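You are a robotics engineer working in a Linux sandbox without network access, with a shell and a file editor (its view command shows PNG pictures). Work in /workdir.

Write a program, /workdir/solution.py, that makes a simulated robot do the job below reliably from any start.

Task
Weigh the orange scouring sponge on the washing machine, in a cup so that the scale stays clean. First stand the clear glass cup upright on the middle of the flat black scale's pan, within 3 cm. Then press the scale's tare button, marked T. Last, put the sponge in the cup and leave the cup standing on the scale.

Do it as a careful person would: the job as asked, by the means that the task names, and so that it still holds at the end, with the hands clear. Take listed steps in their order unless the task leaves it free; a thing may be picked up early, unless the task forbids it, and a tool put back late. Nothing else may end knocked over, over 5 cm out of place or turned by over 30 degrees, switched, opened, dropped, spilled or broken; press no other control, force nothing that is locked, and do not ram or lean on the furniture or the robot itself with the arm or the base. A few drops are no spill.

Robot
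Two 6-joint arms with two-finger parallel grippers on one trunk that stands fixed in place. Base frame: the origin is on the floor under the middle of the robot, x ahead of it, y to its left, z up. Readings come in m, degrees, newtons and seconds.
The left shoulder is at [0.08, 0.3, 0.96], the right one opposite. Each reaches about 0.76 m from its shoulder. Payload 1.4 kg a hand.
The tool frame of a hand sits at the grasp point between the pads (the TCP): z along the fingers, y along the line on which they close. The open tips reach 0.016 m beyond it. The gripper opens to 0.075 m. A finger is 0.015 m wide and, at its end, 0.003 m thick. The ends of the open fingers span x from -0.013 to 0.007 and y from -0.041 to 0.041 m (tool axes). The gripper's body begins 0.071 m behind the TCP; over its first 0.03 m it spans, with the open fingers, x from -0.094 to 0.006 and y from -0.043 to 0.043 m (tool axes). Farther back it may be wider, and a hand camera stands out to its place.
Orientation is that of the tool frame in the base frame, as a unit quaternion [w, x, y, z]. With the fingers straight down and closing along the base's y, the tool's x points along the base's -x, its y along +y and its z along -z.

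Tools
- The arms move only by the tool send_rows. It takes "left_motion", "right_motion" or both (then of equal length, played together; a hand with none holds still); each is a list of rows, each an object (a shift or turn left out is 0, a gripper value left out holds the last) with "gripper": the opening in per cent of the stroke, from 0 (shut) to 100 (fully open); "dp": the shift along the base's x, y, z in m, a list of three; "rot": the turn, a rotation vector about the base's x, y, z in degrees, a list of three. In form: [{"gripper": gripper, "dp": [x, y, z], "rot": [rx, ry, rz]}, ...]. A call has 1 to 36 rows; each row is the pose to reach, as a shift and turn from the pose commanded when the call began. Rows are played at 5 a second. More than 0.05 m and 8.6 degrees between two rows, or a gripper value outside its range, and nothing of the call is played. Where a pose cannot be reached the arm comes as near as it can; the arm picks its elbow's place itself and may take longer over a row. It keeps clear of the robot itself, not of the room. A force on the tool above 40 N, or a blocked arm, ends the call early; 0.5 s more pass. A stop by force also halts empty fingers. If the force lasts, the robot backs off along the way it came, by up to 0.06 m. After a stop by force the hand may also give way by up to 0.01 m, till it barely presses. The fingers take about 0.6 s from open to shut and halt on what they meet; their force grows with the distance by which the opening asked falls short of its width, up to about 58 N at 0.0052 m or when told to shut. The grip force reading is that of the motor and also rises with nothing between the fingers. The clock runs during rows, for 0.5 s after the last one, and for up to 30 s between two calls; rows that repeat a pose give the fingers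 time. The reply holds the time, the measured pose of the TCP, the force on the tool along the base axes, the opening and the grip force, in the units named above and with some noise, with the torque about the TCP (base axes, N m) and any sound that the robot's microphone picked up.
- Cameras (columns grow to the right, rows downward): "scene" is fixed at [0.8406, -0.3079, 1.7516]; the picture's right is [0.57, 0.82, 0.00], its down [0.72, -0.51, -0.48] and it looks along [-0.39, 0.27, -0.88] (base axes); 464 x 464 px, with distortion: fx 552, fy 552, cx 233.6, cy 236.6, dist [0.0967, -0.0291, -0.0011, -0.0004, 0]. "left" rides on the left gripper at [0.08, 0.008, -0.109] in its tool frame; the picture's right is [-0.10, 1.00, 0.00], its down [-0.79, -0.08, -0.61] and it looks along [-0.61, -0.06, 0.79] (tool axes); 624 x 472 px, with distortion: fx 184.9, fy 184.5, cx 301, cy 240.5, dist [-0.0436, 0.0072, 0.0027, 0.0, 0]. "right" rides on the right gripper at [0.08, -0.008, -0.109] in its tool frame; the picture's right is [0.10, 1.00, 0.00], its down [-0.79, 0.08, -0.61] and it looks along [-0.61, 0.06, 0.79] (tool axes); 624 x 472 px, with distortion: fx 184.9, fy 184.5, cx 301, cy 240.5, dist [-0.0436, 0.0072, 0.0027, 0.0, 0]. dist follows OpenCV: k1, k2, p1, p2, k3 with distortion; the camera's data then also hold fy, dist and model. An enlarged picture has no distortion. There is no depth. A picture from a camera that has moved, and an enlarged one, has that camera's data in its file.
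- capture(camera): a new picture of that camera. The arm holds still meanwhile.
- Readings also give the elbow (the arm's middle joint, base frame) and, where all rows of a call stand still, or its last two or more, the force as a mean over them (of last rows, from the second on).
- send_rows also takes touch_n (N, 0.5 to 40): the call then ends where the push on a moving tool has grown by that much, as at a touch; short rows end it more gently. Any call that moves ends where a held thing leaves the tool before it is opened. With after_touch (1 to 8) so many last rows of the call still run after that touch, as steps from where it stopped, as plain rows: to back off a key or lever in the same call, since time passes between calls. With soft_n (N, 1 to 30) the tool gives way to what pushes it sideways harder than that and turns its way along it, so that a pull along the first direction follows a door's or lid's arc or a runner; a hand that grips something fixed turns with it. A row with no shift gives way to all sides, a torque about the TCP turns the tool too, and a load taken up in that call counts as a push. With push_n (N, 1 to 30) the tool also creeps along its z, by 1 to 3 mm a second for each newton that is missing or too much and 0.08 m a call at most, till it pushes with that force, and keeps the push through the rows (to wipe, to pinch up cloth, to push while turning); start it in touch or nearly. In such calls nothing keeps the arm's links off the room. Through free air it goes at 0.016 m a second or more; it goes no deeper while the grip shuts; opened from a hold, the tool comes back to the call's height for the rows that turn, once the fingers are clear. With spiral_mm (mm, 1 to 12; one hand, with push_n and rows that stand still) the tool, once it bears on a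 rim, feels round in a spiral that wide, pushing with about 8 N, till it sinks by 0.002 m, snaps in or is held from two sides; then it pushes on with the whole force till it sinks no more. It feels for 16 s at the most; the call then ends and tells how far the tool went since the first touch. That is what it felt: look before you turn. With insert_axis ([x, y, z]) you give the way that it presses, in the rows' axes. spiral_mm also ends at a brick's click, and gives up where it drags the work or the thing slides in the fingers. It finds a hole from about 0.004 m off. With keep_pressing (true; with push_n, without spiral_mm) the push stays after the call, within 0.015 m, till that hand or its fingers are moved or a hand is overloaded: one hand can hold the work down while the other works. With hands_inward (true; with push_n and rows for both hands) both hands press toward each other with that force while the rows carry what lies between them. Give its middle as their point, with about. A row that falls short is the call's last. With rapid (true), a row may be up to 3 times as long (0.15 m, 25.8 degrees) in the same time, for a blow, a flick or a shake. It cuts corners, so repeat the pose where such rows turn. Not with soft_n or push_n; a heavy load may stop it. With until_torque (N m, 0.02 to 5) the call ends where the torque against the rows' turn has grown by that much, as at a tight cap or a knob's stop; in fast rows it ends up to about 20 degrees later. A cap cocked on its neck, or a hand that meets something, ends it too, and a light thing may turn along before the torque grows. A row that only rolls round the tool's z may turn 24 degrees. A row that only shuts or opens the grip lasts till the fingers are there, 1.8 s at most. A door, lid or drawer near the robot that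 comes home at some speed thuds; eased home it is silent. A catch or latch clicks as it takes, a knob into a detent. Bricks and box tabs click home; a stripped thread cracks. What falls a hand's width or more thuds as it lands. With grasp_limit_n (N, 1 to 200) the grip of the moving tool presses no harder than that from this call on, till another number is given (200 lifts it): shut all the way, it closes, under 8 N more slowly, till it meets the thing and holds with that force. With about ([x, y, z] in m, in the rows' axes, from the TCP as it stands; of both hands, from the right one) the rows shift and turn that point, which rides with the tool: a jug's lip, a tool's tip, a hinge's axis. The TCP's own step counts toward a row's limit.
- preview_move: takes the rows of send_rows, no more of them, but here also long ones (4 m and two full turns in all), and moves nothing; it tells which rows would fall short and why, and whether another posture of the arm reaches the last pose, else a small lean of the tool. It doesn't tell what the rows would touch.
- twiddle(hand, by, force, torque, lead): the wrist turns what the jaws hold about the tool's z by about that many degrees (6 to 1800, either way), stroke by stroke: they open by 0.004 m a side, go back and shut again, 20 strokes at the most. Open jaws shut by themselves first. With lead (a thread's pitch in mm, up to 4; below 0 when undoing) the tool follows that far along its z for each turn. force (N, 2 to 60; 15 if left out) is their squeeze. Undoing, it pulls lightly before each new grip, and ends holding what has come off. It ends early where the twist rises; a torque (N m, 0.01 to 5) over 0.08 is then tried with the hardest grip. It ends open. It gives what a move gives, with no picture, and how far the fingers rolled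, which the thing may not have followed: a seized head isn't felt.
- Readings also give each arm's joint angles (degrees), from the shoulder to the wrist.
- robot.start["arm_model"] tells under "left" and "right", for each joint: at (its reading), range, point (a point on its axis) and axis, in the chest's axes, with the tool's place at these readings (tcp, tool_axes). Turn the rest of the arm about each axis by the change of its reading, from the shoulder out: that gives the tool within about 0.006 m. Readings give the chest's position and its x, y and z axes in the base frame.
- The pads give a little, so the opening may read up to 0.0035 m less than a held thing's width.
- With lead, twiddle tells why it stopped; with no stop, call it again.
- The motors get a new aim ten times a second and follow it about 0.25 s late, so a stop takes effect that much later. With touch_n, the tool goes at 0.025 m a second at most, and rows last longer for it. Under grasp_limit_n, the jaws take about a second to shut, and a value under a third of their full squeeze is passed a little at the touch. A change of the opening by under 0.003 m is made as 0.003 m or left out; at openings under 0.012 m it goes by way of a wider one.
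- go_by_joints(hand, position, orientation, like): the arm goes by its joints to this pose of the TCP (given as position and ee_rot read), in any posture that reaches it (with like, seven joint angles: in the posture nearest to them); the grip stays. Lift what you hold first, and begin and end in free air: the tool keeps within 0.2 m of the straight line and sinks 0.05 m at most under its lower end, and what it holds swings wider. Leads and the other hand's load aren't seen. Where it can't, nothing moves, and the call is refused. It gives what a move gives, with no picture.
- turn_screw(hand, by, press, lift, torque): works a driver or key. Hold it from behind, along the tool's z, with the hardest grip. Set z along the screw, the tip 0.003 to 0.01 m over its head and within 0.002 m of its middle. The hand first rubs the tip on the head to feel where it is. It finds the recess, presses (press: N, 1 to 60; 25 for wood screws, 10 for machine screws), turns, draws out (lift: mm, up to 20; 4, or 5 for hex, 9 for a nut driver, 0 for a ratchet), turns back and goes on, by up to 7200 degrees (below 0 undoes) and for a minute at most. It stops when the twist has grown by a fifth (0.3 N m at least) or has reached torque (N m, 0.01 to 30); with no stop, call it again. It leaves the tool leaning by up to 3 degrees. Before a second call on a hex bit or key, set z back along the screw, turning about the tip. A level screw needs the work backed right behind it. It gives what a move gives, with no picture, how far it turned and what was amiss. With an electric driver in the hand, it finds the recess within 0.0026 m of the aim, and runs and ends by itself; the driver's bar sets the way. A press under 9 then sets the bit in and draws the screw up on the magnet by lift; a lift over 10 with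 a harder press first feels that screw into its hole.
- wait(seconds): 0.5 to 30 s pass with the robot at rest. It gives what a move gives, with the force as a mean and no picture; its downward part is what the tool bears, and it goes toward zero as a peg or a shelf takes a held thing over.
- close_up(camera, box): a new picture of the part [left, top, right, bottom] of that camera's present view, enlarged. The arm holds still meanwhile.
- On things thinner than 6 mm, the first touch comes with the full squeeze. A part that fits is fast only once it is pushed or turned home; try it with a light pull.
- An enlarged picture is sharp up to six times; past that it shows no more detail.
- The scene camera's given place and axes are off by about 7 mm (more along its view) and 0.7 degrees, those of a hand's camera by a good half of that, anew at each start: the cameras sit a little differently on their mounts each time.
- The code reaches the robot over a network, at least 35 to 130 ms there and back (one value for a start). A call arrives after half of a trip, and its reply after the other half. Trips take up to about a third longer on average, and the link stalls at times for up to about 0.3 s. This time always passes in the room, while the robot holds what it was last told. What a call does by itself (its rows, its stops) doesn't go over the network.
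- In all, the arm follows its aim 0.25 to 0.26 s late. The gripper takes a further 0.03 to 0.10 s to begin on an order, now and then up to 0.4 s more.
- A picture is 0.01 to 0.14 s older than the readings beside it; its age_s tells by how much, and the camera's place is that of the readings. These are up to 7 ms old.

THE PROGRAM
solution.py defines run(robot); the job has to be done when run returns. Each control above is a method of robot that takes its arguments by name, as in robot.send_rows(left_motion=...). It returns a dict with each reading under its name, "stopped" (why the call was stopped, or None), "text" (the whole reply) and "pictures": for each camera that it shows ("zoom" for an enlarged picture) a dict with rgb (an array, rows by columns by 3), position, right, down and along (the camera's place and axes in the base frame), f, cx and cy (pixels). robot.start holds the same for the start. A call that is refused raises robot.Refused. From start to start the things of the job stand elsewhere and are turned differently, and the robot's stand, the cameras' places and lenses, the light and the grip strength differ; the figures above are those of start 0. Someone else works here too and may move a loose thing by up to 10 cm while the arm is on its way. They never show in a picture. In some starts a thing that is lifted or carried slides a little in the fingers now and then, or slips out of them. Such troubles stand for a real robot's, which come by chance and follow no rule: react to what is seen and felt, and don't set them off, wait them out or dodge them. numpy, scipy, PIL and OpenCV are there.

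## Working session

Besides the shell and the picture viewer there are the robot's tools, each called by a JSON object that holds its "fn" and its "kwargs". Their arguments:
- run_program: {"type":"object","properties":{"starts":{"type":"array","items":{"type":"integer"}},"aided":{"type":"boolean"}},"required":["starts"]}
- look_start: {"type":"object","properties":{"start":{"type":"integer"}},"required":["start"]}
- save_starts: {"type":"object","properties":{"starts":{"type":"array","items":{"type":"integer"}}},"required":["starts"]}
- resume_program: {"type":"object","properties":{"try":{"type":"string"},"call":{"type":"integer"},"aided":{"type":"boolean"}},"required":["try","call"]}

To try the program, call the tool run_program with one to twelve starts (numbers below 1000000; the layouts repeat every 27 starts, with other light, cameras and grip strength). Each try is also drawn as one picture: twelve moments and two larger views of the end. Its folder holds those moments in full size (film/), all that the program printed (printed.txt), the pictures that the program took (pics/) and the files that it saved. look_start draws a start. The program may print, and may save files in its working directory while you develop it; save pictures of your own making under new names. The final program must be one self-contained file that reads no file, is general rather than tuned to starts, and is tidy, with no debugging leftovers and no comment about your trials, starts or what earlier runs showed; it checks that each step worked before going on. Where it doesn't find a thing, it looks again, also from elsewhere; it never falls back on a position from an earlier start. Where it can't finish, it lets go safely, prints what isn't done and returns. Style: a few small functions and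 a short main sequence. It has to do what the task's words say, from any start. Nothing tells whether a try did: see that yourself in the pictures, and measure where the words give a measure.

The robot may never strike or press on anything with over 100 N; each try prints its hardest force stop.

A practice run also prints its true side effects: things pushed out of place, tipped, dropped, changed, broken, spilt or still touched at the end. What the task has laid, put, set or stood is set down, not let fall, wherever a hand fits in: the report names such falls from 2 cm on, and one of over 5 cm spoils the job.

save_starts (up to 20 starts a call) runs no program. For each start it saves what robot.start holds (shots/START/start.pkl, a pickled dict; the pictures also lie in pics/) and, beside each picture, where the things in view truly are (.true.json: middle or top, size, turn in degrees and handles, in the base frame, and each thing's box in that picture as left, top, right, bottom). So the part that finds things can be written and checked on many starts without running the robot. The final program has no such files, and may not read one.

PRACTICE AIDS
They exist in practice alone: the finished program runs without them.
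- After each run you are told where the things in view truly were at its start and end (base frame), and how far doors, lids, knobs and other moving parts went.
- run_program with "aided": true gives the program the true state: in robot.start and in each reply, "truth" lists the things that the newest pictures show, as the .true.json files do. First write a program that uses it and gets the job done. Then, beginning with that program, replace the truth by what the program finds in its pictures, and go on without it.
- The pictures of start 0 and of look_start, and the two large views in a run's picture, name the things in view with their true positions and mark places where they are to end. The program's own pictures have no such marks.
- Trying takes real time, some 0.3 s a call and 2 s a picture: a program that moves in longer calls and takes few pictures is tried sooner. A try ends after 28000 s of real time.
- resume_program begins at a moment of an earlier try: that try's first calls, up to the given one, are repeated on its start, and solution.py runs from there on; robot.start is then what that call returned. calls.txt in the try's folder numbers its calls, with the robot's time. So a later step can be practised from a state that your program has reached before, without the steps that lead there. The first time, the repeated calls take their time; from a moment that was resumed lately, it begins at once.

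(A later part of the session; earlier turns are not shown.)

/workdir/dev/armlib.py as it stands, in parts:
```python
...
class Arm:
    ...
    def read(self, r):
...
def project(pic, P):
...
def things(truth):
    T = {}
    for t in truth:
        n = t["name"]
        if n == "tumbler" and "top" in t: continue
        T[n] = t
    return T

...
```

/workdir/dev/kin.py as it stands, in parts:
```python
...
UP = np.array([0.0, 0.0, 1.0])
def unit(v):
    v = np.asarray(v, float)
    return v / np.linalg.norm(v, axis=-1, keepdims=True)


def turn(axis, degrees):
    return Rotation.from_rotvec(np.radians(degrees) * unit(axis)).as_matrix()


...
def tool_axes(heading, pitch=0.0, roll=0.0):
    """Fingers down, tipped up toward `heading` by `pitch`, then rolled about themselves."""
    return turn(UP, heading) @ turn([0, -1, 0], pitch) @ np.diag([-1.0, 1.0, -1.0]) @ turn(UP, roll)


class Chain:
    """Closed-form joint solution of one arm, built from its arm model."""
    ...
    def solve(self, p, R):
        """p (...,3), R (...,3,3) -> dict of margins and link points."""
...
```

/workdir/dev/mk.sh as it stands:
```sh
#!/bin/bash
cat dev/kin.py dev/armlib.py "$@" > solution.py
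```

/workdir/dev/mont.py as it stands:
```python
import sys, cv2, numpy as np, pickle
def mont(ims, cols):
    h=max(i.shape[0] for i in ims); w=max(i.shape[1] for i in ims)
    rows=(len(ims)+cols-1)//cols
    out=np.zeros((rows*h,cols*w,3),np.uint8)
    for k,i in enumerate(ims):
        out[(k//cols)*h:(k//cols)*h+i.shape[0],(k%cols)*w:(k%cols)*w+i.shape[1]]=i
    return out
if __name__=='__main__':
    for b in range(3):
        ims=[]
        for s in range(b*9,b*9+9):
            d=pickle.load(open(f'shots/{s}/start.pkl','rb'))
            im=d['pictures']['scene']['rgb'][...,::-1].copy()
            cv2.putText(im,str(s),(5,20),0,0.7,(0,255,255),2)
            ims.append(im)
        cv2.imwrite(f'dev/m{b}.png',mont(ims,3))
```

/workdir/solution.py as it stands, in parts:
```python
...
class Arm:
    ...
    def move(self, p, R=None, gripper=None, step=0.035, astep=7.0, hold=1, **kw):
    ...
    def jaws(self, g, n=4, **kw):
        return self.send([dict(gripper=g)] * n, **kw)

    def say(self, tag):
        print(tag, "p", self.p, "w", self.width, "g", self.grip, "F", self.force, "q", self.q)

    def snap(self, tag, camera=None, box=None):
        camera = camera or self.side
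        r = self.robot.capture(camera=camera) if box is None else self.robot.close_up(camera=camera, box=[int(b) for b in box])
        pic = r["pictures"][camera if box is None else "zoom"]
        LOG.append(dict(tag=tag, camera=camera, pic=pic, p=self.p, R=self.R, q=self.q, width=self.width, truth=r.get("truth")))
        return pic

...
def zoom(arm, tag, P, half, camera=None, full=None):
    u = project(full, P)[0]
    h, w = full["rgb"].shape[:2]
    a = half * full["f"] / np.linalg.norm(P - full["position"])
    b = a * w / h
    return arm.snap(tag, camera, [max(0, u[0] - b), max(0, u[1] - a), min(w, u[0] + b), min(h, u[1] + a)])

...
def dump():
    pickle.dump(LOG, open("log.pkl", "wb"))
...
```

View /workdir/dev/m.png

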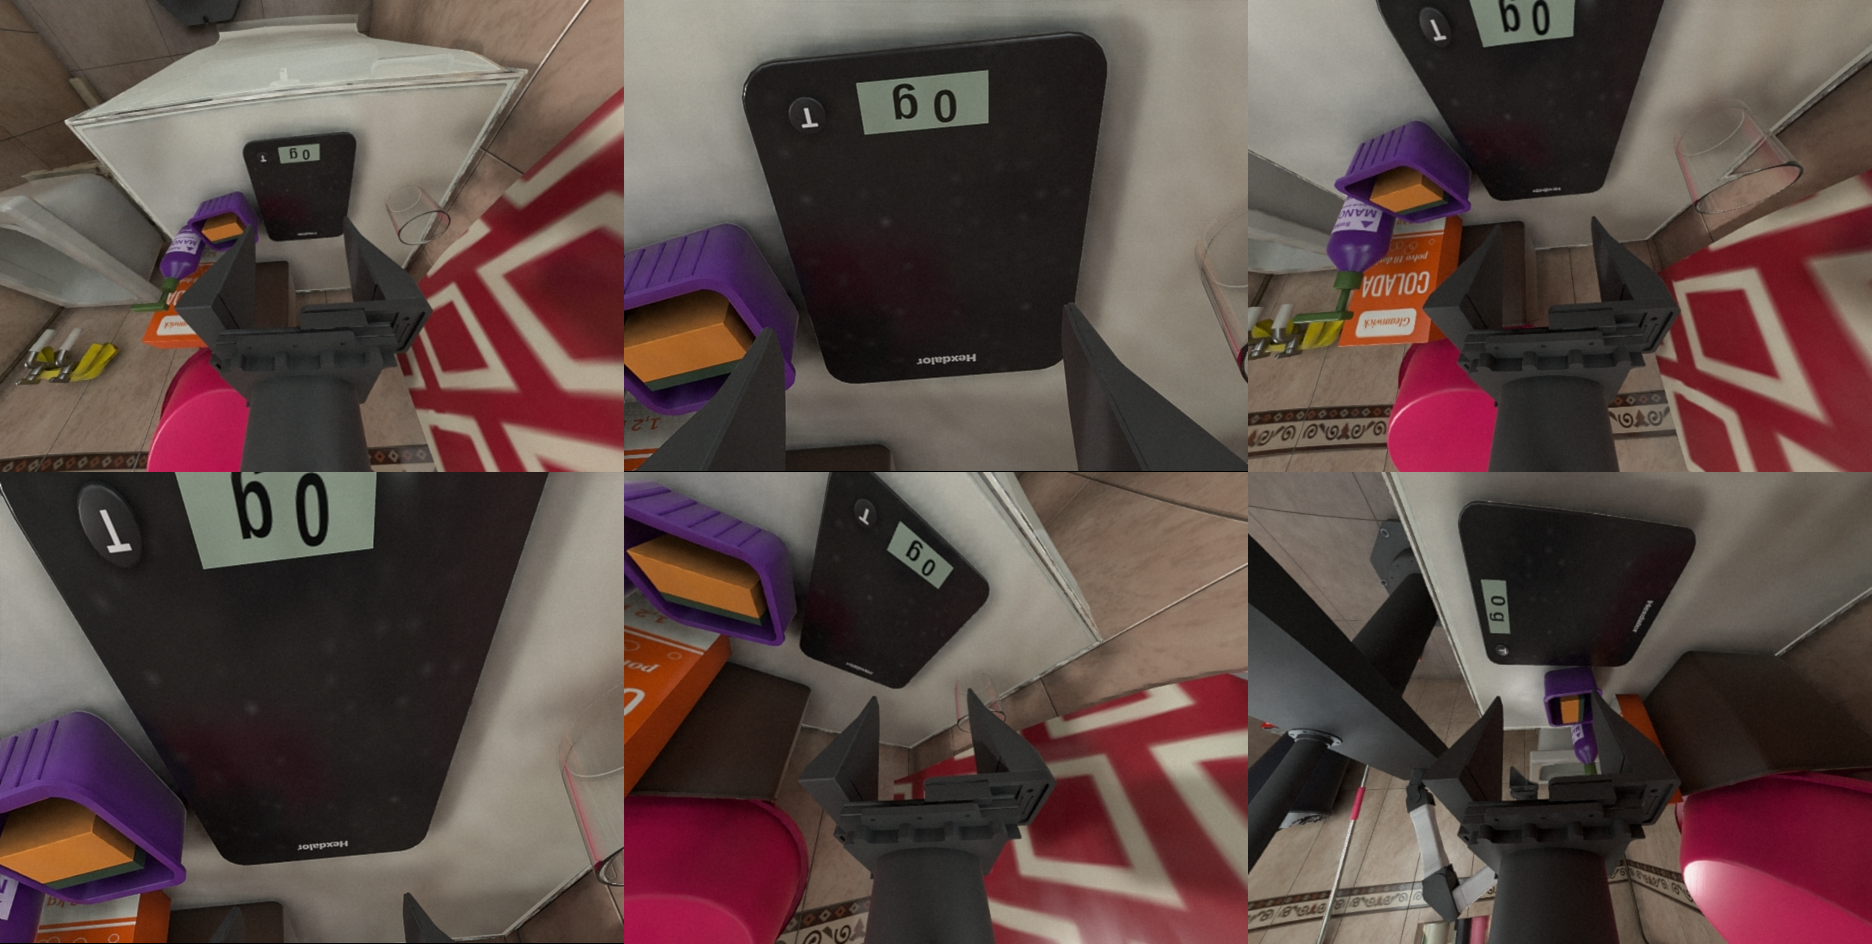

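```bash
cd /workdir; cat > dev/util.py <<'E'
import sys,pickle,json,cv2,numpy as np
sys.path.insert(0,'/workdir/dev')
from mont import mont
exec(open('/workdir/dev/kin.py').read()); exec(open('/workdir/dev/armlib.py').read())
def loadpic(path):
    d=json.load(open(path+'.json'))
    for k in ['position','right','down','along','dist']:
        if k in d: d[k]=np.array(d[k],float)
    d['rgb']=cv2.imread(path+'.png')[...,::-1].copy()
    return d
def rect(pic,c,ex,ey,hx,hy,res):
    xs=np.arange(-hx,hx,res); ys=np.arange(-hy,hy,res)
    P=c+xs[None,:,None]*np.array(ex)+ys[:,None,None]*np.array(ey)
    uv=project(pic,P.reshape(-1,3)).reshape(len(ys),len(xs),2).astype(np.float32)
    return cv2.remap(pic['rgb'],uv[...,0],uv[...,1],cv2.INTER_LINEAR)
E
python3 - <<'E'
exec(open('dev/util.py').read())
L=pickle.load(open('runs/004_start2/log.pkl','rb'))
ims=[]
for pic,c in [(loadpic('runs/003_start10/pics/004_zoom'),[0.51,0.12,0.868]),(L[1]['pic'],[0.51,0.32,0.868]),(L[12]['pic'],[0.51,0.32,0.868])]:
    im=rect(pic,np.array(c),[0,-1,0],[-1,0,0],0.12,0.15,0.0004)[...,::-1].copy()
    im=np.clip(im.astype(float)*1.5,0,255).astype(np.uint8)
    cv2.rectangle(im,(int(300-0.085/0.0004),int(375-0.11/0.0004)),(int(300+0.085/0.0004),int(375+0.11/0.0004)),(0,255,0),1)
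    cv2.circle(im,(int(300+0.055/0.0004),int(375+0.086/0.0004)),3,(0,0,255),-1)
    ims.append(im)
cv2.imwrite('dev/m.png',mont(ims,3))
E
```

```text
(no output)
```

View /workdir/dev/m.png

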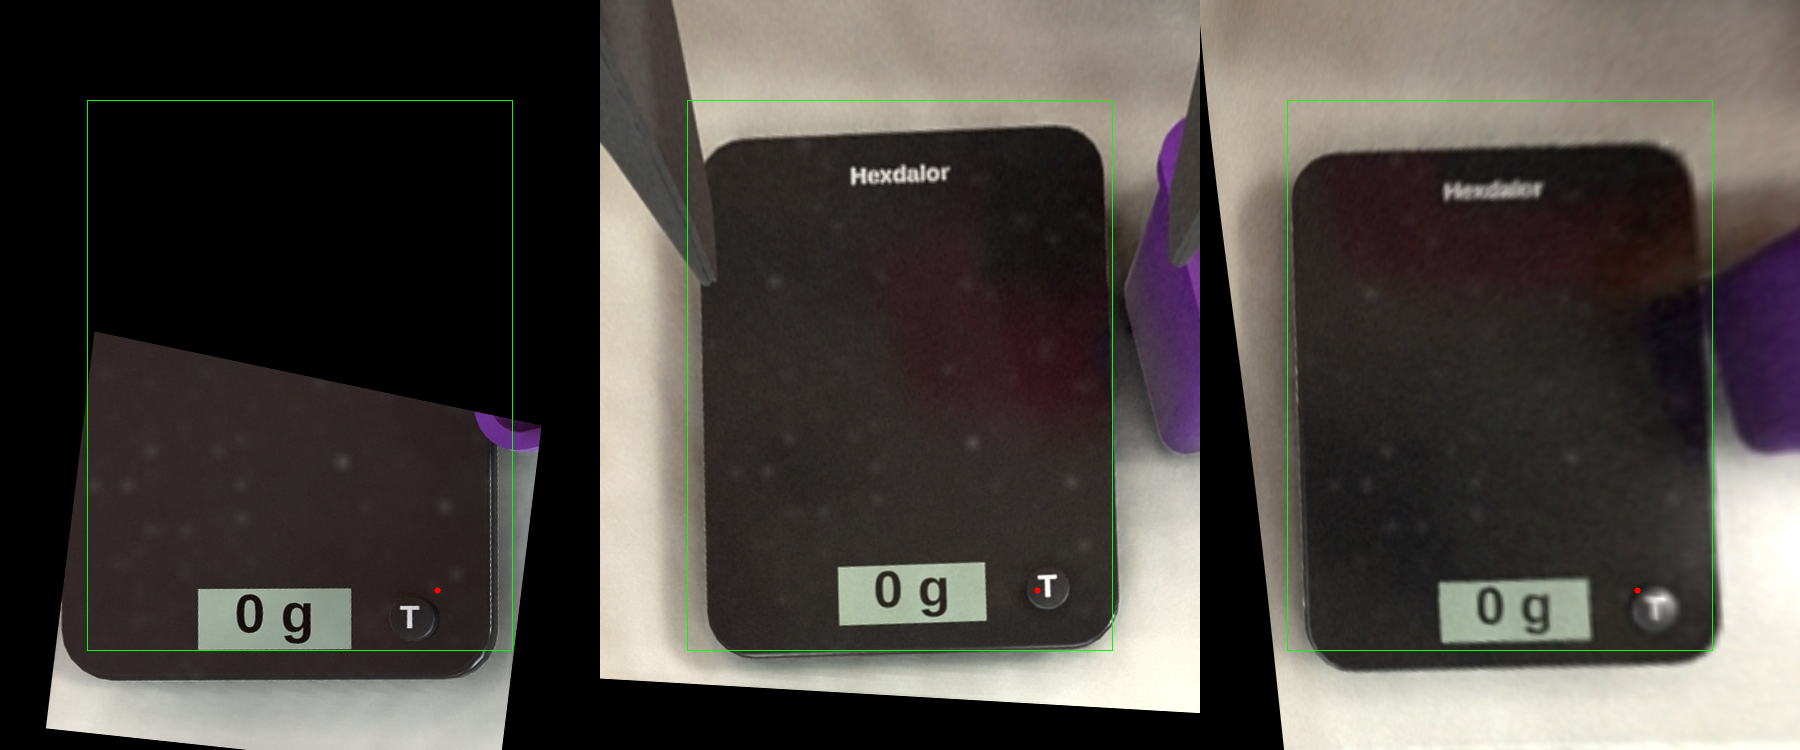

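```bash
cd /workdir; cat > dev/fit0.py <<'E'
exec(open('/workdir/dev/util.py').read())
from scipy.optimize import least_squares
from scipy.ndimage import map_coordinates, gaussian_filter
def rrect(hx,hy,r,step,c=(0,0)):
    P=[];N=[]
    for k,(sx,sy) in enumerate([(1,1),(-1,1),(-1,-1),(1,-1)]):
        if r>0:
          for a in np.linspace(0,90,max(2,int(r*1.57/step))+2)[1:-1]+90*k:
            n=np.array([np.cos(np.radians(a)),np.sin(np.radians(a))]); P.append(np.array([sx*(hx-r),sy*(hy-r)])+r*n);N.append(n)
    for s in (1,-1):
        for t in np.linspace(-1,1,int(2*(hy-r)/step)+2)[1:-1]: P.append([s*hx,t*(hy-r)]);N.append([s,0])
        for t in np.linspace(-1,1,int(2*(hx-r)/step)+2)[1:-1]: P.append([t*(hx-r),s*hy]);N.append([0,s])
    P=np.array(P,float)+c; N=np.array(N,float)
    return np.c_[P,np.zeros(len(P))],np.c_[N,np.zeros(len(P))]
def model(dx=-0.086,hw=0.0305,hh=0.012,r=0.02):
    P,N=rrect(0.11,0.085,r,0.005); P2,N2=rrect(hh,hw,0,0.003,(dx,0))
    return np.r_[P,P2],np.r_[N,-N2],len(P)
def fit(pic,c,Rm,show=False,mod=None):
    P,N,n=mod or model()
    g=gaussian_filter(pic['rgb'][...,1].astype(float),0.8)
    x=np.zeros(6)
    def place(x,Q): return c+x[:3]+Q@(Rotation.from_rotvec(x[3:]).as_matrix()@Rm).T
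    for it,reach in enumerate([0.02,0.015,0.008,0.004,0.002,0.002]):
        Q=P.copy()
        Nw=N@Rm.T; facing=np.sum(Nw*(pic['position']-place(x,P)),1)>0
        Q[:n,2]-=np.where(facing[:n],0.004,0.0005)
        uv=project(pic,place(x,Q)); t=project(pic,place(x,Q+1e-3*np.cross(UP,N)))-uv; o=project(pic,place(x,Q+1e-3*N))-uv
        nn=unit(t[:,::-1]*[1,-1]); sc=np.sum(nn*o,1); nn*=np.sign(sc)[:,None]; sc=abs(sc)*1e3
        s=np.linspace(-1,1,61)[None]*np.maximum(3,reach*sc)[:,None]
        S=uv[:,None]+s[...,None]*nn[:,None]
        f=lambda S: map_coordinates(g,[S[...,1],S[...,0]],order=1,mode='constant',cval=np.nan)
        a,b=f(S+nn[:,None]),f(S-nn[:,None])
        G=np.nan_to_num((a-b)/(b+30))
        k=G.argmax(1); i=np.arange(len(k)); ok=(G[i,k]>0.15)&(k>0)&(k<60)
        if it<2: ok[n:]=False
        H=np.nan_to_num(a-b); W=np.clip(H-0.6*H[i,k][:,None],0,None)*(abs(s-s[i,k][:,None])<2.5)+1e-9
        m=uv+((W*s).sum(1)/W.sum(1))[:,None]*nn
        res=lambda x: np.r_[np.sum((project(pic,place(x,Q[ok]))-m[ok])*nn[ok],1),x[3:]*(30 if it<2 else 1)]
        sol=least_squares(res,x,loss='cauchy',f_scale=max(0.4,reach*np.median(sc)/8),x_scale=[1e-3]*3+[1e-2]*3); x=sol.x
    r=sol.fun[:-3]
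    Rc=Rotation.from_rotvec(x[3:]).as_matrix()
    im=None
    if show:
        im=pic['rgb'][...,::-1].copy()
        for u,e in zip(project(pic,place(x,Q[ok])),r): cv2.circle(im,tuple(np.round(u).astype(int)),1,(0,255,0) if abs(e)<0.7 else (0,0,255),-1)
    return x,Rc,np.mean(abs(r)<0.7),ok.sum(),im
if __name__=='__main__':
  for run in sys.argv[1:]:
    L=pickle.load(open(f'runs/{run}/log.pkl','rb')); ims=[]
    for l in L:
        if l['camera']=='scene': continue
        T=things(l['truth'])
        if 'kitchen scale' not in T: continue
        sc=T['kitchen scale']; c=np.r_[sc['centre'][:2],0.868]; Rm=turn(UP,sc['yaw']+90)
        x,Rc,q,n,im=fit(l['pic'],c,Rm,True); ims.append(im)
        # true = c + Rc^T (read - c - t)
        pt=c+Rc.T@(l['p']-c-x[:3]); ct=c+Rc.T@(l['pic']['position']-c-x[:3])
        print(l['tag'],'inl %.2f %d'%(q,n),'tcp err',np.round((pt-l['p'])*1000,1),'rot(world)',np.round(-np.degrees(x[3:]),1),'rot(tool)',np.round(l['R'].T@-np.degrees(x[3:]),1),l['q'])
    cv2.imwrite('dev/m.png',mont(ims[:6],3))
E
python3 dev/fit0.py 004_start18 004_start2
```

```text
v0 inl 0.79 121 tcp err [ 10.6 -23.7  11.3] rot(world) [ 4.5  3.7 -1.5] rot(tool) [-4.7  3.1  1.9] [7.6, 17.0, 0.0, 71.0, 87.7, 89.4, 1.5]
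z0 inl 0.83 139 tcp err [-10.2 -12.9   1. ] rot(world) [ 0.7 -3.9 -0.9] rot(tool) [-0.2 -4.   0.8] [7.6, 17.0, 0.0, 71.0, 87.7, 89.4, 1.5]
v1 inl 0.87 189 tcp err [-6.6 -3.5  5. ] rot(world) [ 0.  -3.6 -1.3] rot(tool) [ 1.  -3.5  1.1] [13.6, 42.1, 0.0, 38.4, 87.7, 89.6, 1.6]
z1 inl 0.71 170 tcp err [-8.9 -8.1  2.4] rot(world) [ 0.9 -3.9 -1.3] rot(tool) [ 0.2 -4.1  1.2] [13.6, 42.1, 0.0, 38.4, 87.7, 89.6, 1.6]
v2 inl 0.81 178 tcp err [-5.9 -3.9  5.9] rot(world) [ 0.8 -3.1 -1.2] rot(tool) [ 0.7 -3.2  1. ] [15.9, 49.2, 0.0, 37.2, 63.8, 89.9, -0.2]
z2 inl 0.80 177 tcp err [-5.7 -4.2  5.5] rot(world) [ 0.8 -3.  -1.3] rot(tool) [ 0.7 -3.1  1. ] [15.9, 49.2, 0.0, 37.2, 63.8, 89.9, -0.2]
v3 inl 0.89 132 tcp err [-9.9 -5.3  8.3] rot(world) [ 1.2 -3.1 -1.2] rot(tool) [ 0.6 -3.3  1.1] [15.8, 35.4, 0.0, 63.3, 36.9, 90.1, 0.0]
z3 inl 0.90 123 tcp err [-9.6 -5.2  8. ] rot(world) [ 1.2 -3.  -1.3] rot(tool) [ 0.7 -3.2  1.1] [15.8, 35.4, 0.0, 63.3, 36.9, 90.1, 0.0]
v4 inl 0.84 189 tcp err [ 5.6 -4.8  2.6] rot(world) [ 0.1 -2.3 -1.4] rot(tool) [ 2.1 -1.6  0.6] [16.9, 54.8, 0.0, 17.5, 84.5, 78.6, -28.7]
z4 inl 0.73 191 tcp err [ 5.3 -6.   3.3] rot(world) [ 0.2 -2.5 -1.3] rot(tool) [ 2.1 -1.8  0.5] [16.9, 54.8, 0.0, 17.5, 84.5, 78.6, -28.7]
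v5 inl 0.88 200 tcp err [0.1 1.5 4.1] rot(world) [ 0.5 -3.3 -1. ] rot(tool) [-0.5 -3.2  1.2] [17.5, 55.0, 0.0, 17.3, 86.7, 98.4, 23.0]
z5 inl 0.95 184 tcp err [0.  0.9 3.4] rot(world) [ 0.7 -3.3 -1.1] rot(tool) [-0.6 -3.2  1.4] [17.5, 55.0, 0.0, 17.3, 86.7, 98.4, 23.0]
v6 inl 0.93 202 tcp err [-0.1  3.   3.7] rot(world) [ 0.5 -3.4 -0.9] rot(tool) [-1.2 -3.   1.4] [17.5, 55.1, 0.0, 18.0, 88.3, 102.2, 35.4]
z6 inl 0.86 178 tcp err [-0.4  2.7  3. ] rot(world) [ 0.6 -3.5 -1.1] rot(tool) [-1.2 -3.1  1.6] [17.5, 55.1, 0.0, 18.0, 88.3, 102.2, 35.4]
v7 inl 0.85 203 tcp err [-0.5  3.4  4.9] rot(world) [ 0.5 -3.4 -0.9] rot(tool) [-0.5 -3.3  1.1] [17.1, 55.4, 0.0, 16.9, 88.3, 98.2, 23.8]
z7 inl 0.91 184 tcp err [-0.5  2.6  4.2] rot(world) [ 0.6 -3.4 -1. ] rot(tool) [-0.6 -3.3  1.3] [17.1, 55.4, 0.0, 16.9, 88.3, 98.2, 23.8]
v8 inl 0.88 186 tcp err [ 2.7 -1.2  3.4] rot(world) [ 0.2 -2.9 -0.9] rot(tool) [ 1.5 -2.6  0.6] [16.7, 54.5, 0.0, 19.2, 88.4, 88.5, -13.5]
z8 inl 0.74 178 tcp err [ 3.1 -2.1  3.2] rot(world) [ 0.3 -3.  -0.8] rot(tool) [ 1.4 -2.7  0.5] [16.7, 54.5, 0.0, 19.2, 88.4, 88.5, -13.5]
v9 inl 0.86 186 tcp err [ 2.8 -1.1  4.1] rot(world) [ 0.3 -3.  -0.9] rot(tool) [ 1.4 -2.7  0.6] [16.7, 54.7, 0.0, 18.9, 88.5, 88.5, -12.0]
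z9 inl 0.74 180 tcp err [ 3.  -2.1  3.4] rot(world) [ 0.4 -3.  -0.7] rot(tool) [ 1.3 -2.8  0.5] [16.7, 54.7, 0.0, 18.9, 88.5, 88.5, -12.0]
v0 inl 0.95 201 tcp err [-7.1  3.4  8.6] rot(world) [ 0.8 -1.5 -1.6] rot(tool) [-0.4 -1.5  1.7] [-2.4, 21.2, 0.0, 62.5, 86.5, 90.1, 0.0]
z0 inl 0.85 186 tcp err [-6.8  2.9  8.1] rot(world) [ 0.7 -1.4 -1.6] rot(tool) [-0.4 -1.4  1.7] [-2.4, 21.2, 0.0, 62.5, 86.5, 90.1, 0.0]
v1 inl 1.00 194 tcp err [-7.1  2.6  8.4] rot(world) [ 0.9 -1.4 -1.5] rot(tool) [-0.5 -1.4  1.7] [-2.5, 27.4, 0.0, 65.6, 72.1, 89.7, 0.1]
z1 inl 0.84 192 tcp err [-7.1  2.5  8. ] rot(world) [ 0.9 -1.3 -1.5] rot(tool) [-0.4 -1.4  1.7] [-2.5, 27.4, 0.0, 65.6, 72.1, 89.7, 0.1]
v2 inl 0.98 138 tcp err [-8.9  2.8  7.6] rot(world) [ 1.1 -1.2 -1.1] rot(tool) [-0.4 -1.3  1.5] [-2.5, 21.1, 0.0, 82.3, 46.6, 90.0, 0.1]
z2 inl 0.99 137 tcp err [-8.7  2.6  7.4] rot(world) [ 1.2 -1.2 -1.2] rot(tool) [-0.4 -1.2  1.6] [-2.5, 21.1, 0.0, 82.3, 46.6, 90.0, 0.1]
v3 inl 0.98 85 tcp err [-10.5   2.7   7.3] rot(world) [ 1.5 -1.2 -0.7] rot(tool) [-0.6 -1.3  1.6] [-2.4, 12.2, 0.0, 95.1, 27.6, 90.0, -0.1]
z3 inl 1.00 88 tcp err [-11.1   2.8   7.1] rot(world) [ 1.5 -1.3 -0.8] rot(tool) [-0.5 -1.3  1.6] [-2.4, 12.2, 0.0, 95.1, 27.6, 90.0, -0.1]
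v4 inl 1.00 188 tcp err [-9.2 -3.1  8.1] rot(world) [ 0.7 -0.9 -1.4] rot(tool) [ 0.6 -1.2  1.3] [-5.2, 23.8, 0.0, 69.9, 69.4, 102.0, 35.2]
z4 inl 0.79 186 tcp err [-8.9 -3.4  7.6] rot(world) [ 0.8 -0.9 -1.5] rot(tool) [ 0.6 -1.1  1.4] [-5.2, 23.8, 0.0, 69.9, 69.4, 102.0, 35.2]
v5 inl 0.99 204 tcp err [-3.4  8.7  7.8] rot(world) [ 0.8 -2.1 -1.1] rot(tool) [-1.4 -1.2  1.7] [-3.7, 24.6, 0.0, 69.6, 70.8, 77.2, -39.7]
z5 inl 0.82 186 tcp err [-3.2  8.5  7.2] rot(world) [ 0.8 -2.  -1.1] rot(tool) [-1.4 -1.1  1.7] [-3.7, 24.6, 0.0, 69.6, 70.8, 77.2, -39.7]
v6 inl 0.90 201 tcp err [2.9 6.3 7.5] rot(world) [ 0.3 -2.4 -1.5] rot(tool) [-1.8 -0.2  2.2] [-4.4, 31.6, 0.0, 58.3, 87.2, 70.1, -81.8]
z6 inl 0.76 191 tcp err [3.2 6.2 7.1] rot(world) [ 0.4 -2.3 -1.7] rot(tool) [-1.6 -0.1  2.4] [-4.4, 31.6, 0.0, 58.3, 87.2, 70.1, -81.8]
v7 inl 0.99 196 tcp err [-7.   4.5  8.2] rot(world) [ 0.8 -1.4 -1.2] rot(tool) [-0.4 -1.4  1.4] [-2.5, 27.3, 0.0, 64.9, 72.5, 89.8, -0.1]
z7 inl 0.84 195 tcp err [-7.1  4.1  7.8] rot(world) [ 0.8 -1.3 -1.3] rot(tool) [-0.4 -1.3  1.4] [-2.5, 27.3, 0.0, 64.9, 72.5, 89.8, -0.1]
v8 inl 0.95 198 tcp err [-6.3 -7.4  8.4] rot(world) [ 0.4 -1.  -1.6] rot(tool) [ 1.2 -0.5  1.4] [-4.9, 27.5, 0.0, 64.0, 86.4, 99.8, 78.0]
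z8 inl 0.82 204 tcp err [-5.9 -7.3  7.8] rot(world) [ 0.3 -1.  -1.5] rot(tool) [ 1.2 -0.4  1.4] [-4.9, 27.5, 0.0, 64.0, 86.4, 99.8, 78.0]
v9 inl 1.00 201 tcp err [-7.1  5.   8.2] rot(world) [ 0.9 -1.3 -1.2] rot(tool) [-0.5 -1.3  1.4] [-2.5, 27.5, 0.0, 65.7, 72.0, 89.9, 0.0]
z9 inl 0.84 197 tcp err [-7.2  4.8  7.8] rot(world) [ 0.9 -1.3 -1.2] rot(tool) [-0.5 -1.3  1.4] [-2.5, 27.5, 0.0, 65.7, 72.0, 89.9, 0.0]
```

```bash
cd /workdir
cat > dev/e2.py <<'E'
def run(robot):
    a = Arm(robot, "left")
    sc = robot.start["pictures"]["scene"]
    a.move([0.36, 0.3, 0.95], tool_axes(0, 0)); 
    zoom(a, "side", a.p + [0.0, 0, 0.08], 0.14, "scene", sc)
    a.move([0.40, 0.3, 0.98], tool_axes(0, 0)); 
    a.move([0.40, 0.3, 0.98], tool_axes(-90, 0)); 
    zoom(a, "front", a.p + [0.0, 0, 0.08], 0.14, "scene", sc)
    a.move([0.40, 0.3, 0.98], tool_axes(90, 0)); 
    zoom(a, "back", a.p + [0.0, 0, 0.08], 0.14, "scene", sc)
    a.move([0.40, 0.3, 0.98], tool_axes(0, 0)); 
    a.move([0.36, 0.3, 0.95], tool_axes(0, -10)); 
    a.move([0.30, 0.3, 0.90], tool_axes(0, 0));
    for g in [100, 50, 0]:
        a.jaws(g); a.say("g")
        a.snap(f"f{g}", box=[165, 180, 445, 392])
    dump()
E
dev/mk.sh dev/e2.py
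```

```text
(no output)
```

{"fn": "run_program", "kwargs": {"starts": [12]}}

```text
start 12: the program ran to its end; ended at 23 s after 16 calls; force stops 0; side effects: none; picture: runs/005_start12/film.png
truly, at the start (base frame, m): tumbler middle [0.6, 0.469, 0.896], turned -13.0 degrees; kitchen scale pan top [0.528, 0.32, 0.868], turned -90.0 degrees; kitchen scale tare button middle [0.424, 0.265, 0.869], slid to -0.0 (shut 0.0, open 0.002); scouring sponge middle [0.534, 0.173, 0.884]; tumbler top [0.6, 0.469, 0.862], turned -13.0 degrees; washing machine programme dial middle [0.349, 0.305, 0.768], turned to 0.0 degrees (shut 0.0, open 300.0); kitchen scale middle [0.51, 0.32, 0.859], turned -90.0 degrees; detergent drawer middle [0.407, 0.503, 0.767], slid to -0.0 (shut 0.0, open 0.13); soap basket middle [0.535, 0.172, 0.88], turned -78.0 degrees; washing machine start button middle [0.353, 0.055, 0.776], slid to -0.0 (shut 0.0, open 0.004); hand soap bottle middle [0.58, 0.072, 0.922], turned -90.0 degrees; hand soap pump middle [0.58, 0.054, 1.025], slid to -0.0 (shut 0.0, open 0.013); washing powder box middle [0.667, 0.078, 0.956], turned -90.0 degrees; washing machine door middle [0.346, 0.304, 0.455], turned to -0.0 degrees (shut 0.0, open 92.0)
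truly, at the end (base frame, m): tumbler middle [0.6, 0.469, 0.896], turned -13.0 degrees; kitchen scale pan top [0.528, 0.32, 0.868], turned -90.0 degrees; kitchen scale tare button middle [0.424, 0.265, 0.869], slid to -0.0 (shut 0.0, open 0.002); scouring sponge middle [0.534, 0.173, 0.884]; tumbler top [0.6, 0.469, 0.862], turned -13.0 degrees; washing machine programme dial middle [0.349, 0.305, 0.768], turned to 0.0 degrees (shut 0.0, open 300.0); kitchen scale middle [0.51, 0.32, 0.859], turned -90.0 degrees; detergent drawer middle [0.407, 0.503, 0.767], slid to -0.0 (shut 0.0, open 0.13); soap basket middle [0.535, 0.172, 0.88], turned -78.0 degrees; washing machine start button middle [0.353, 0.055, 0.776], slid to -0.0 (shut 0.0, open 0.004); hand soap bottle middle [0.58, 0.072, 0.922], turned -90.0 degrees; hand soap pump middle [0.58, 0.054, 1.025], slid to -0.0 (shut 0.0, open 0.013); washing powder box middle [0.667, 0.078, 0.956], turned -90.0 degrees; washing machine door middle [0.346, 0.304, 0.455], turned to -0.0 degrees (shut 0.0, open 92.0)
truly, parts that move: kitchen scale tare button slides from 0 (shut) to 2 (open) mm: -0 at the start, -0 to -0 on the way, -0 at the end; washing machine programme dial turns from 0 (shut) to 300 (open) degrees: 0 at the start, 0 to 0 on the way, 0 at the end; detergent drawer slides from 0 (shut) to 130 (open) mm: -0 at the start, -0 to -0 on the way, -0 at the end; washing machine start button slides from 0 (shut) to 4 (open) mm: -0 at the start, -0 to -0 on the way, -0 at the end; hand soap pump slides from 0 (shut) to 13 (open) mm: -0 at the start, -0 to -0 on the way, -0 at the end; washing machine door turns from 0 (shut) to 92 (open) degrees: -0 at the start, -0 to -0 on the way, -0 at the end
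g p [0.3018 0.2993 0.8936] w 0.0749 g 0.2 F [ 3.8 -1.4 -0.3] q [0.1, 7.4, 0.0, 117.0, 56.6, 89.9, 0.1]
g p [0.3014 0.2995 0.8939] w 0.038 g 0.1 F [ 3.8  0.5 -0.3] q [0.2, 7.2, 0.0, 117.1, 56.6, 90.1, 0.1]
g p [0.3012 0.3    0.8938] w 0.0 g 45.1 F [ 0.  -0.9 -0.5] q [0.1, 7.2, 0.0, 117.1, 56.6, 90.1, -0.2]
```

```bash
cd /workdir; python3 - <<'E'
exec(open('dev/util.py').read())
L=pickle.load(open('runs/005_start12/log.pkl','rb'))
ims=[]
for l in L:
    im=(255*(l['pic']['rgb'][...,::-1]/255.)**0.65).astype(np.uint8).copy()
    if l['camera']=='scene':
        for x in np.arange(-0.1,0.101,0.02):
            for z in np.arange(-0.2,0.021,0.02):
                q=np.array([x,0,z]) if l['tag']=='side' else np.array([0,x,z])
                u=project(l['pic'],l['p']+l['R']@q)[0]
                cv2.circle(im,tuple(np.round(u).astype(int)),3 if abs(x)+abs(z)<1e-6 else 1,(0,255,255),-1)
    ims.append(im)
cv2.imwrite('dev/m.png',mont(ims,3))
E
```

```text
(no output)
```

View /workdir/dev/m.png

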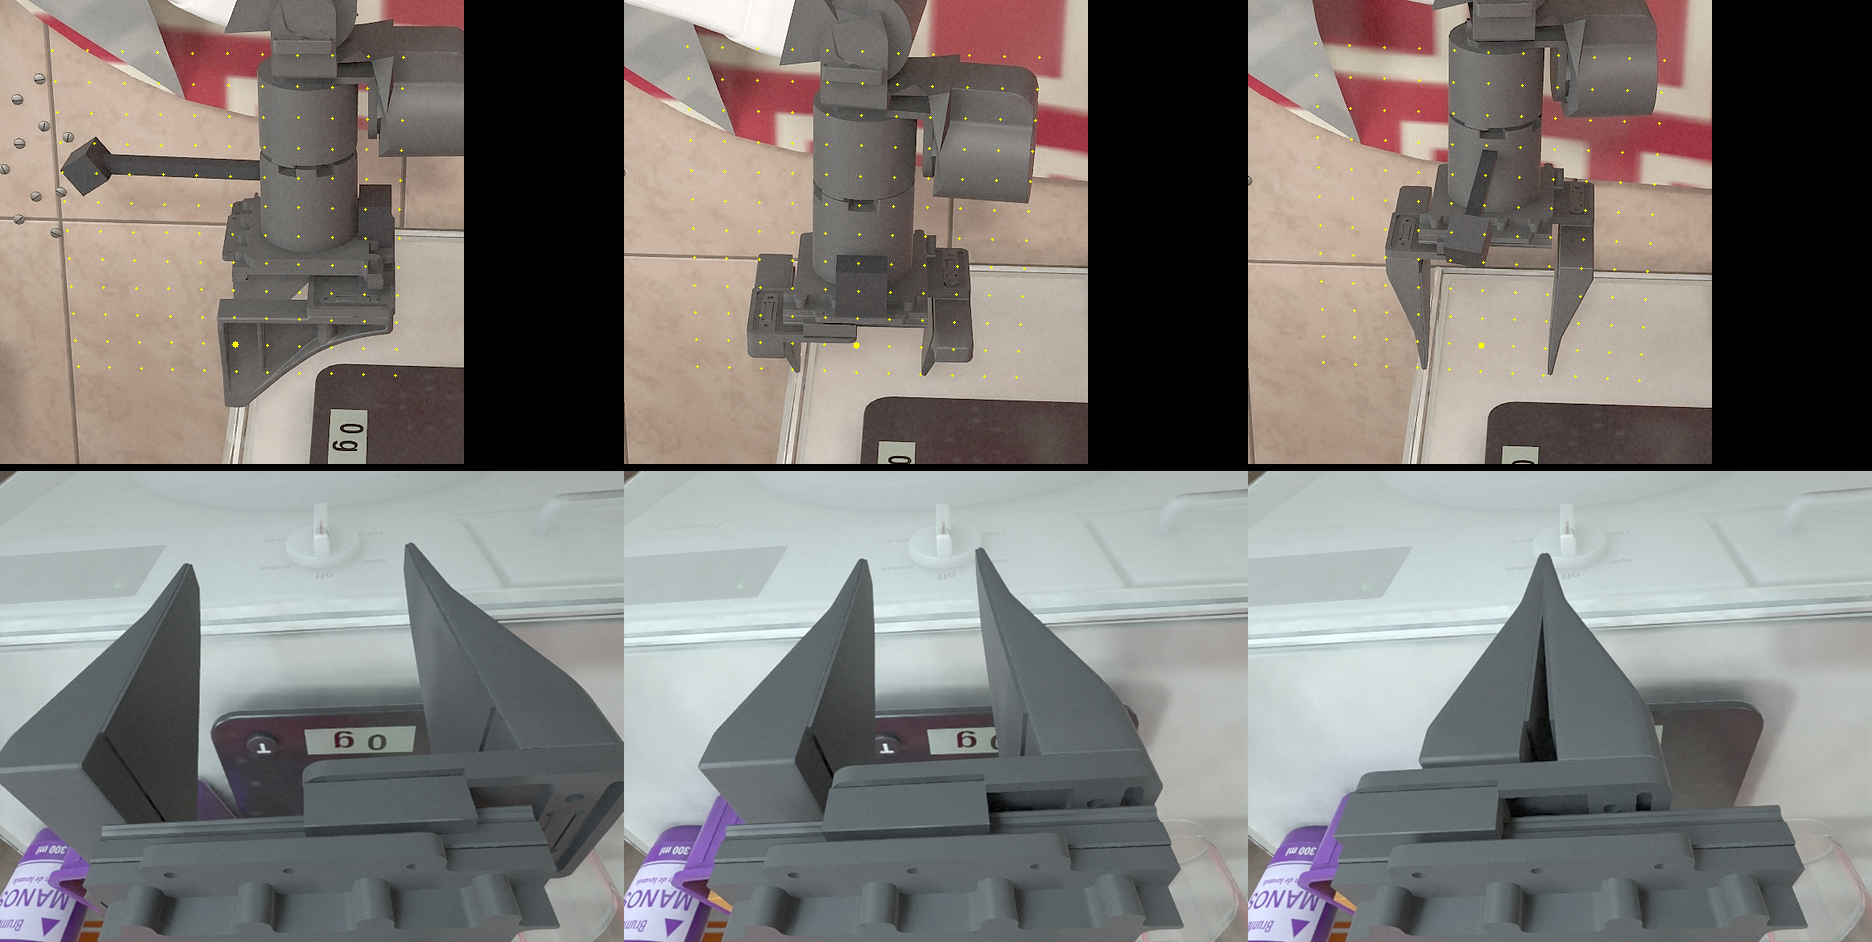

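```bash
cd /workdir
cat > dev/vis.py <<'E'

def project(pic, points):
    d = np.asarray(points) - pic["position"]
    depth = np.maximum(d @ pic["along"], 1e-3)
    x, y = d @ pic["right"] / depth, d @ pic["down"] / depth
    k1, k2, p1, p2, k3 = pic.get("dist", np.zeros(5))
    r2 = np.minimum(x * x + y * y, 9.0)
    g = 1 + r2 * (k1 + r2 * (k2 + r2 * k3))
    u = x * g + 2 * p1 * x * y + p2 * (r2 + 2 * x * x)
    v = y * g + p1 * (r2 + 2 * y * y) + 2 * p2 * x * y
    return np.stack([pic["cx"] + pic["f"] * u, pic["cy"] + pic.get("fy", pic["f"]) * v], -1)


def sample(image, uv):
    """The image's values at these pixels, NaN outside it."""
    return ndimage.map_coordinates(image, [uv[..., 1], uv[..., 0]], order=1, cval=np.nan)


def strokes(corners, step):
    """Cuts a polyline into short directed strokes, (n, 2, 3)."""
    corners, out = np.asarray(corners, float), []
    for a, b in zip(corners, corners[1:]):
        line = np.linspace(a, b, max(1, round(np.linalg.norm(b - a) / step)) + 1)
        out.append(np.stack([line[:-1], line[1:]], 1))
    return np.concatenate(out)


def step_edge(image):
    """Strength of a step from dark to bright along a stroke's normal."""
    return lambda uv, n: sample(image, uv + n) - sample(image, uv - n)


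def fit_edges(pic, strength, least, model, spread, reaches):
    """Moves model(x), a set of strokes, onto the picture's edges; x has zero mean and this spread.

    Returns x and, for each stroke, whether it lies on an edge (NaN outside the picture)."""
    spread = np.asarray(spread, float)
    x = np.zeros(len(spread))
    for reach in reaches:
        lines = model(x)
        ends = project(pic, lines)
        mid, n = project(pic, lines.mean(1)), unit((ends[:, 1] - ends[:, 0])[:, ::-1] * [-1, 1] + 1e-9)
        wide = np.maximum(2.5, reach * pic["f"] / np.linalg.norm(lines.mean(1) - pic["position"], axis=1))
        s = wide[:, None] * np.linspace(-1, 1, 2 * int(min(wide.max(), 60)) * 2 + 1)
        raw = strength(mid[:, None] + s[..., None] * n[:, None], n[:, None])
        g = np.nan_to_num(raw)
        rows, k = np.arange(len(g)), (g * (1 - 0.4 * (s / wide[:, None]) ** 2)).argmax(1)
        found = g[rows, k] > least
        if found.sum() < len(x):
            return x, np.zeros(len(g))
        w = np.maximum(g - 0.6 * g[rows, k, None], 0) * (abs(s - s[rows, k, None]) < 2.1) + 1e-12
        edge = mid + n * ((w * s).sum(1) / w.sum(1))[:, None]
        soft = np.maximum(0.5, wide / 5)
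        miss = lambda x: np.sum((project(pic, model(x).mean(1)) - edge) * n, 1) / soft
        for _ in range(6):
            r = miss(x)
            J = np.stack([miss(x + 1e-3 * e) - r for e in np.diag(spread)], 1) * 1e3
            w = found / (1 + r * r) ** 1.5
            x = x - spread * np.linalg.solve(J.T @ (w[:, None] * J) + np.eye(len(x)), J.T @ (w * r) + x / spread)
    return x, np.where(np.isnan(raw).any(1), np.nan, found & (abs(miss(x)) < 2))


def brightness(pic, blur=0.8):
    return np.log(cv2.GaussianBlur(pic["rgb"].astype(np.float32), (0, 0), blur).mean(2) + 25)
E
cat > dev/fing.py <<'E'
exec(open('/workdir/dev/util.py').read())
from scipy import ndimage
exec(open('/workdir/dev/vis.py').read())
from scipy.optimize import least_squares
def toolpic(pic,p,R):
    q=dict(pic); q['position']=R.T@(pic['position']-p)
    for k in ['right','down','along']: q[k]=R.T@pic[k]
    return q
data=[]
for s in range(40):
    d=pickle.load(open(f'shots/{s}/start.pkl','rb'))
    for h in ['left','right']:
        R=Rotation.from_quat(d[h+'_ee_rot'],scalar_first=True).as_matrix()
        data.append((toolpic(d['pictures'][h],np.array(d[h+'_position']),R),d[h+'_gripper_width']))
L=pickle.load(open('runs/005_start12/log.pkl','rb'))
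Z=[(toolpic(l['pic'],l['p'],l['R']),l['width']) for l in L[3:5]]
print(np.mean([d[0]['position'] for d in data[::2]],0),np.std([d[0]['position'] for d in data[::2]],0))
C0=np.array([[0.007,0.020,-0.045],[0.007,0.007,-0.012],[0.007,0.003,0.016],[0.007,0,0.016],[-0.007,0,0.016],[-0.045,0,-0.03]])
CNT=[10,8,1,3,12]
def fingers(C,w):
    a=np.concatenate([np.stack([l[:-1],l[1:]],1) for l in [np.linspace(C[i],C[i+1],n+1) for i,n in enumerate(CNT)]])+[0,w/2,0]
    return np.concatenate([a,a[:,::-1]*[1,-1,1]])
def draw(pic,lines,ok,sc=1):
    im=cv2.resize((255*(pic['rgb'][...,::-1]/255.)**0.65).astype(np.uint8),None,fx=sc,fy=sc,interpolation=cv2.INTER_CUBIC)
    for e,o in zip((project(pic,lines)+0.5)*sc-0.5,ok): cv2.line(im,tuple(np.round(e[0]*16).astype(int)),tuple(np.round((e[0]*0.4+e[1]*0.6)*16).astype(int)),(0,255,0) if o==1 else (0,0,255),1,cv2.LINE_AA,4)
    return im
if __name__=='__main__':
  ims=[]
  for pic,w in Z+data[:4]:
    F=fingers(C0,w)
    x,ok=fit_edges(pic,step_edge(brightness(pic)),0.08,lambda x:F+x,[0.004]*3,[0.008,0.005,0.003,0.002])
    print(x*1000,np.nanmean(ok))
    im=draw(pic,F+x,ok,1 if 'dist' not in pic else 2)
    ims.append(im if 'dist' not in pic else im[300:772,300:924])
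  cv2.imwrite('dev/m.png',mont(ims,3))
E
python3 dev/fing.py
```

```text
[ 0.0801  0.0079 -0.1088] [0.0004 0.0003 0.0003]
[ 5.6684 -0.7113 -5.778 ] 0.7794117647058824
[ 5.9203 -0.7221 -5.2506] 0.8676470588235294
[ 5.2925  2.3205 -4.7761] 0.7352941176470589
[-1.4454  0.7584 -0.0696] 0.8529411764705882
[-2.6221 -3.8997  2.9367] 0.7941176470588235
[-2.1043  1.754  -2.0782] 0.5147058823529411
```

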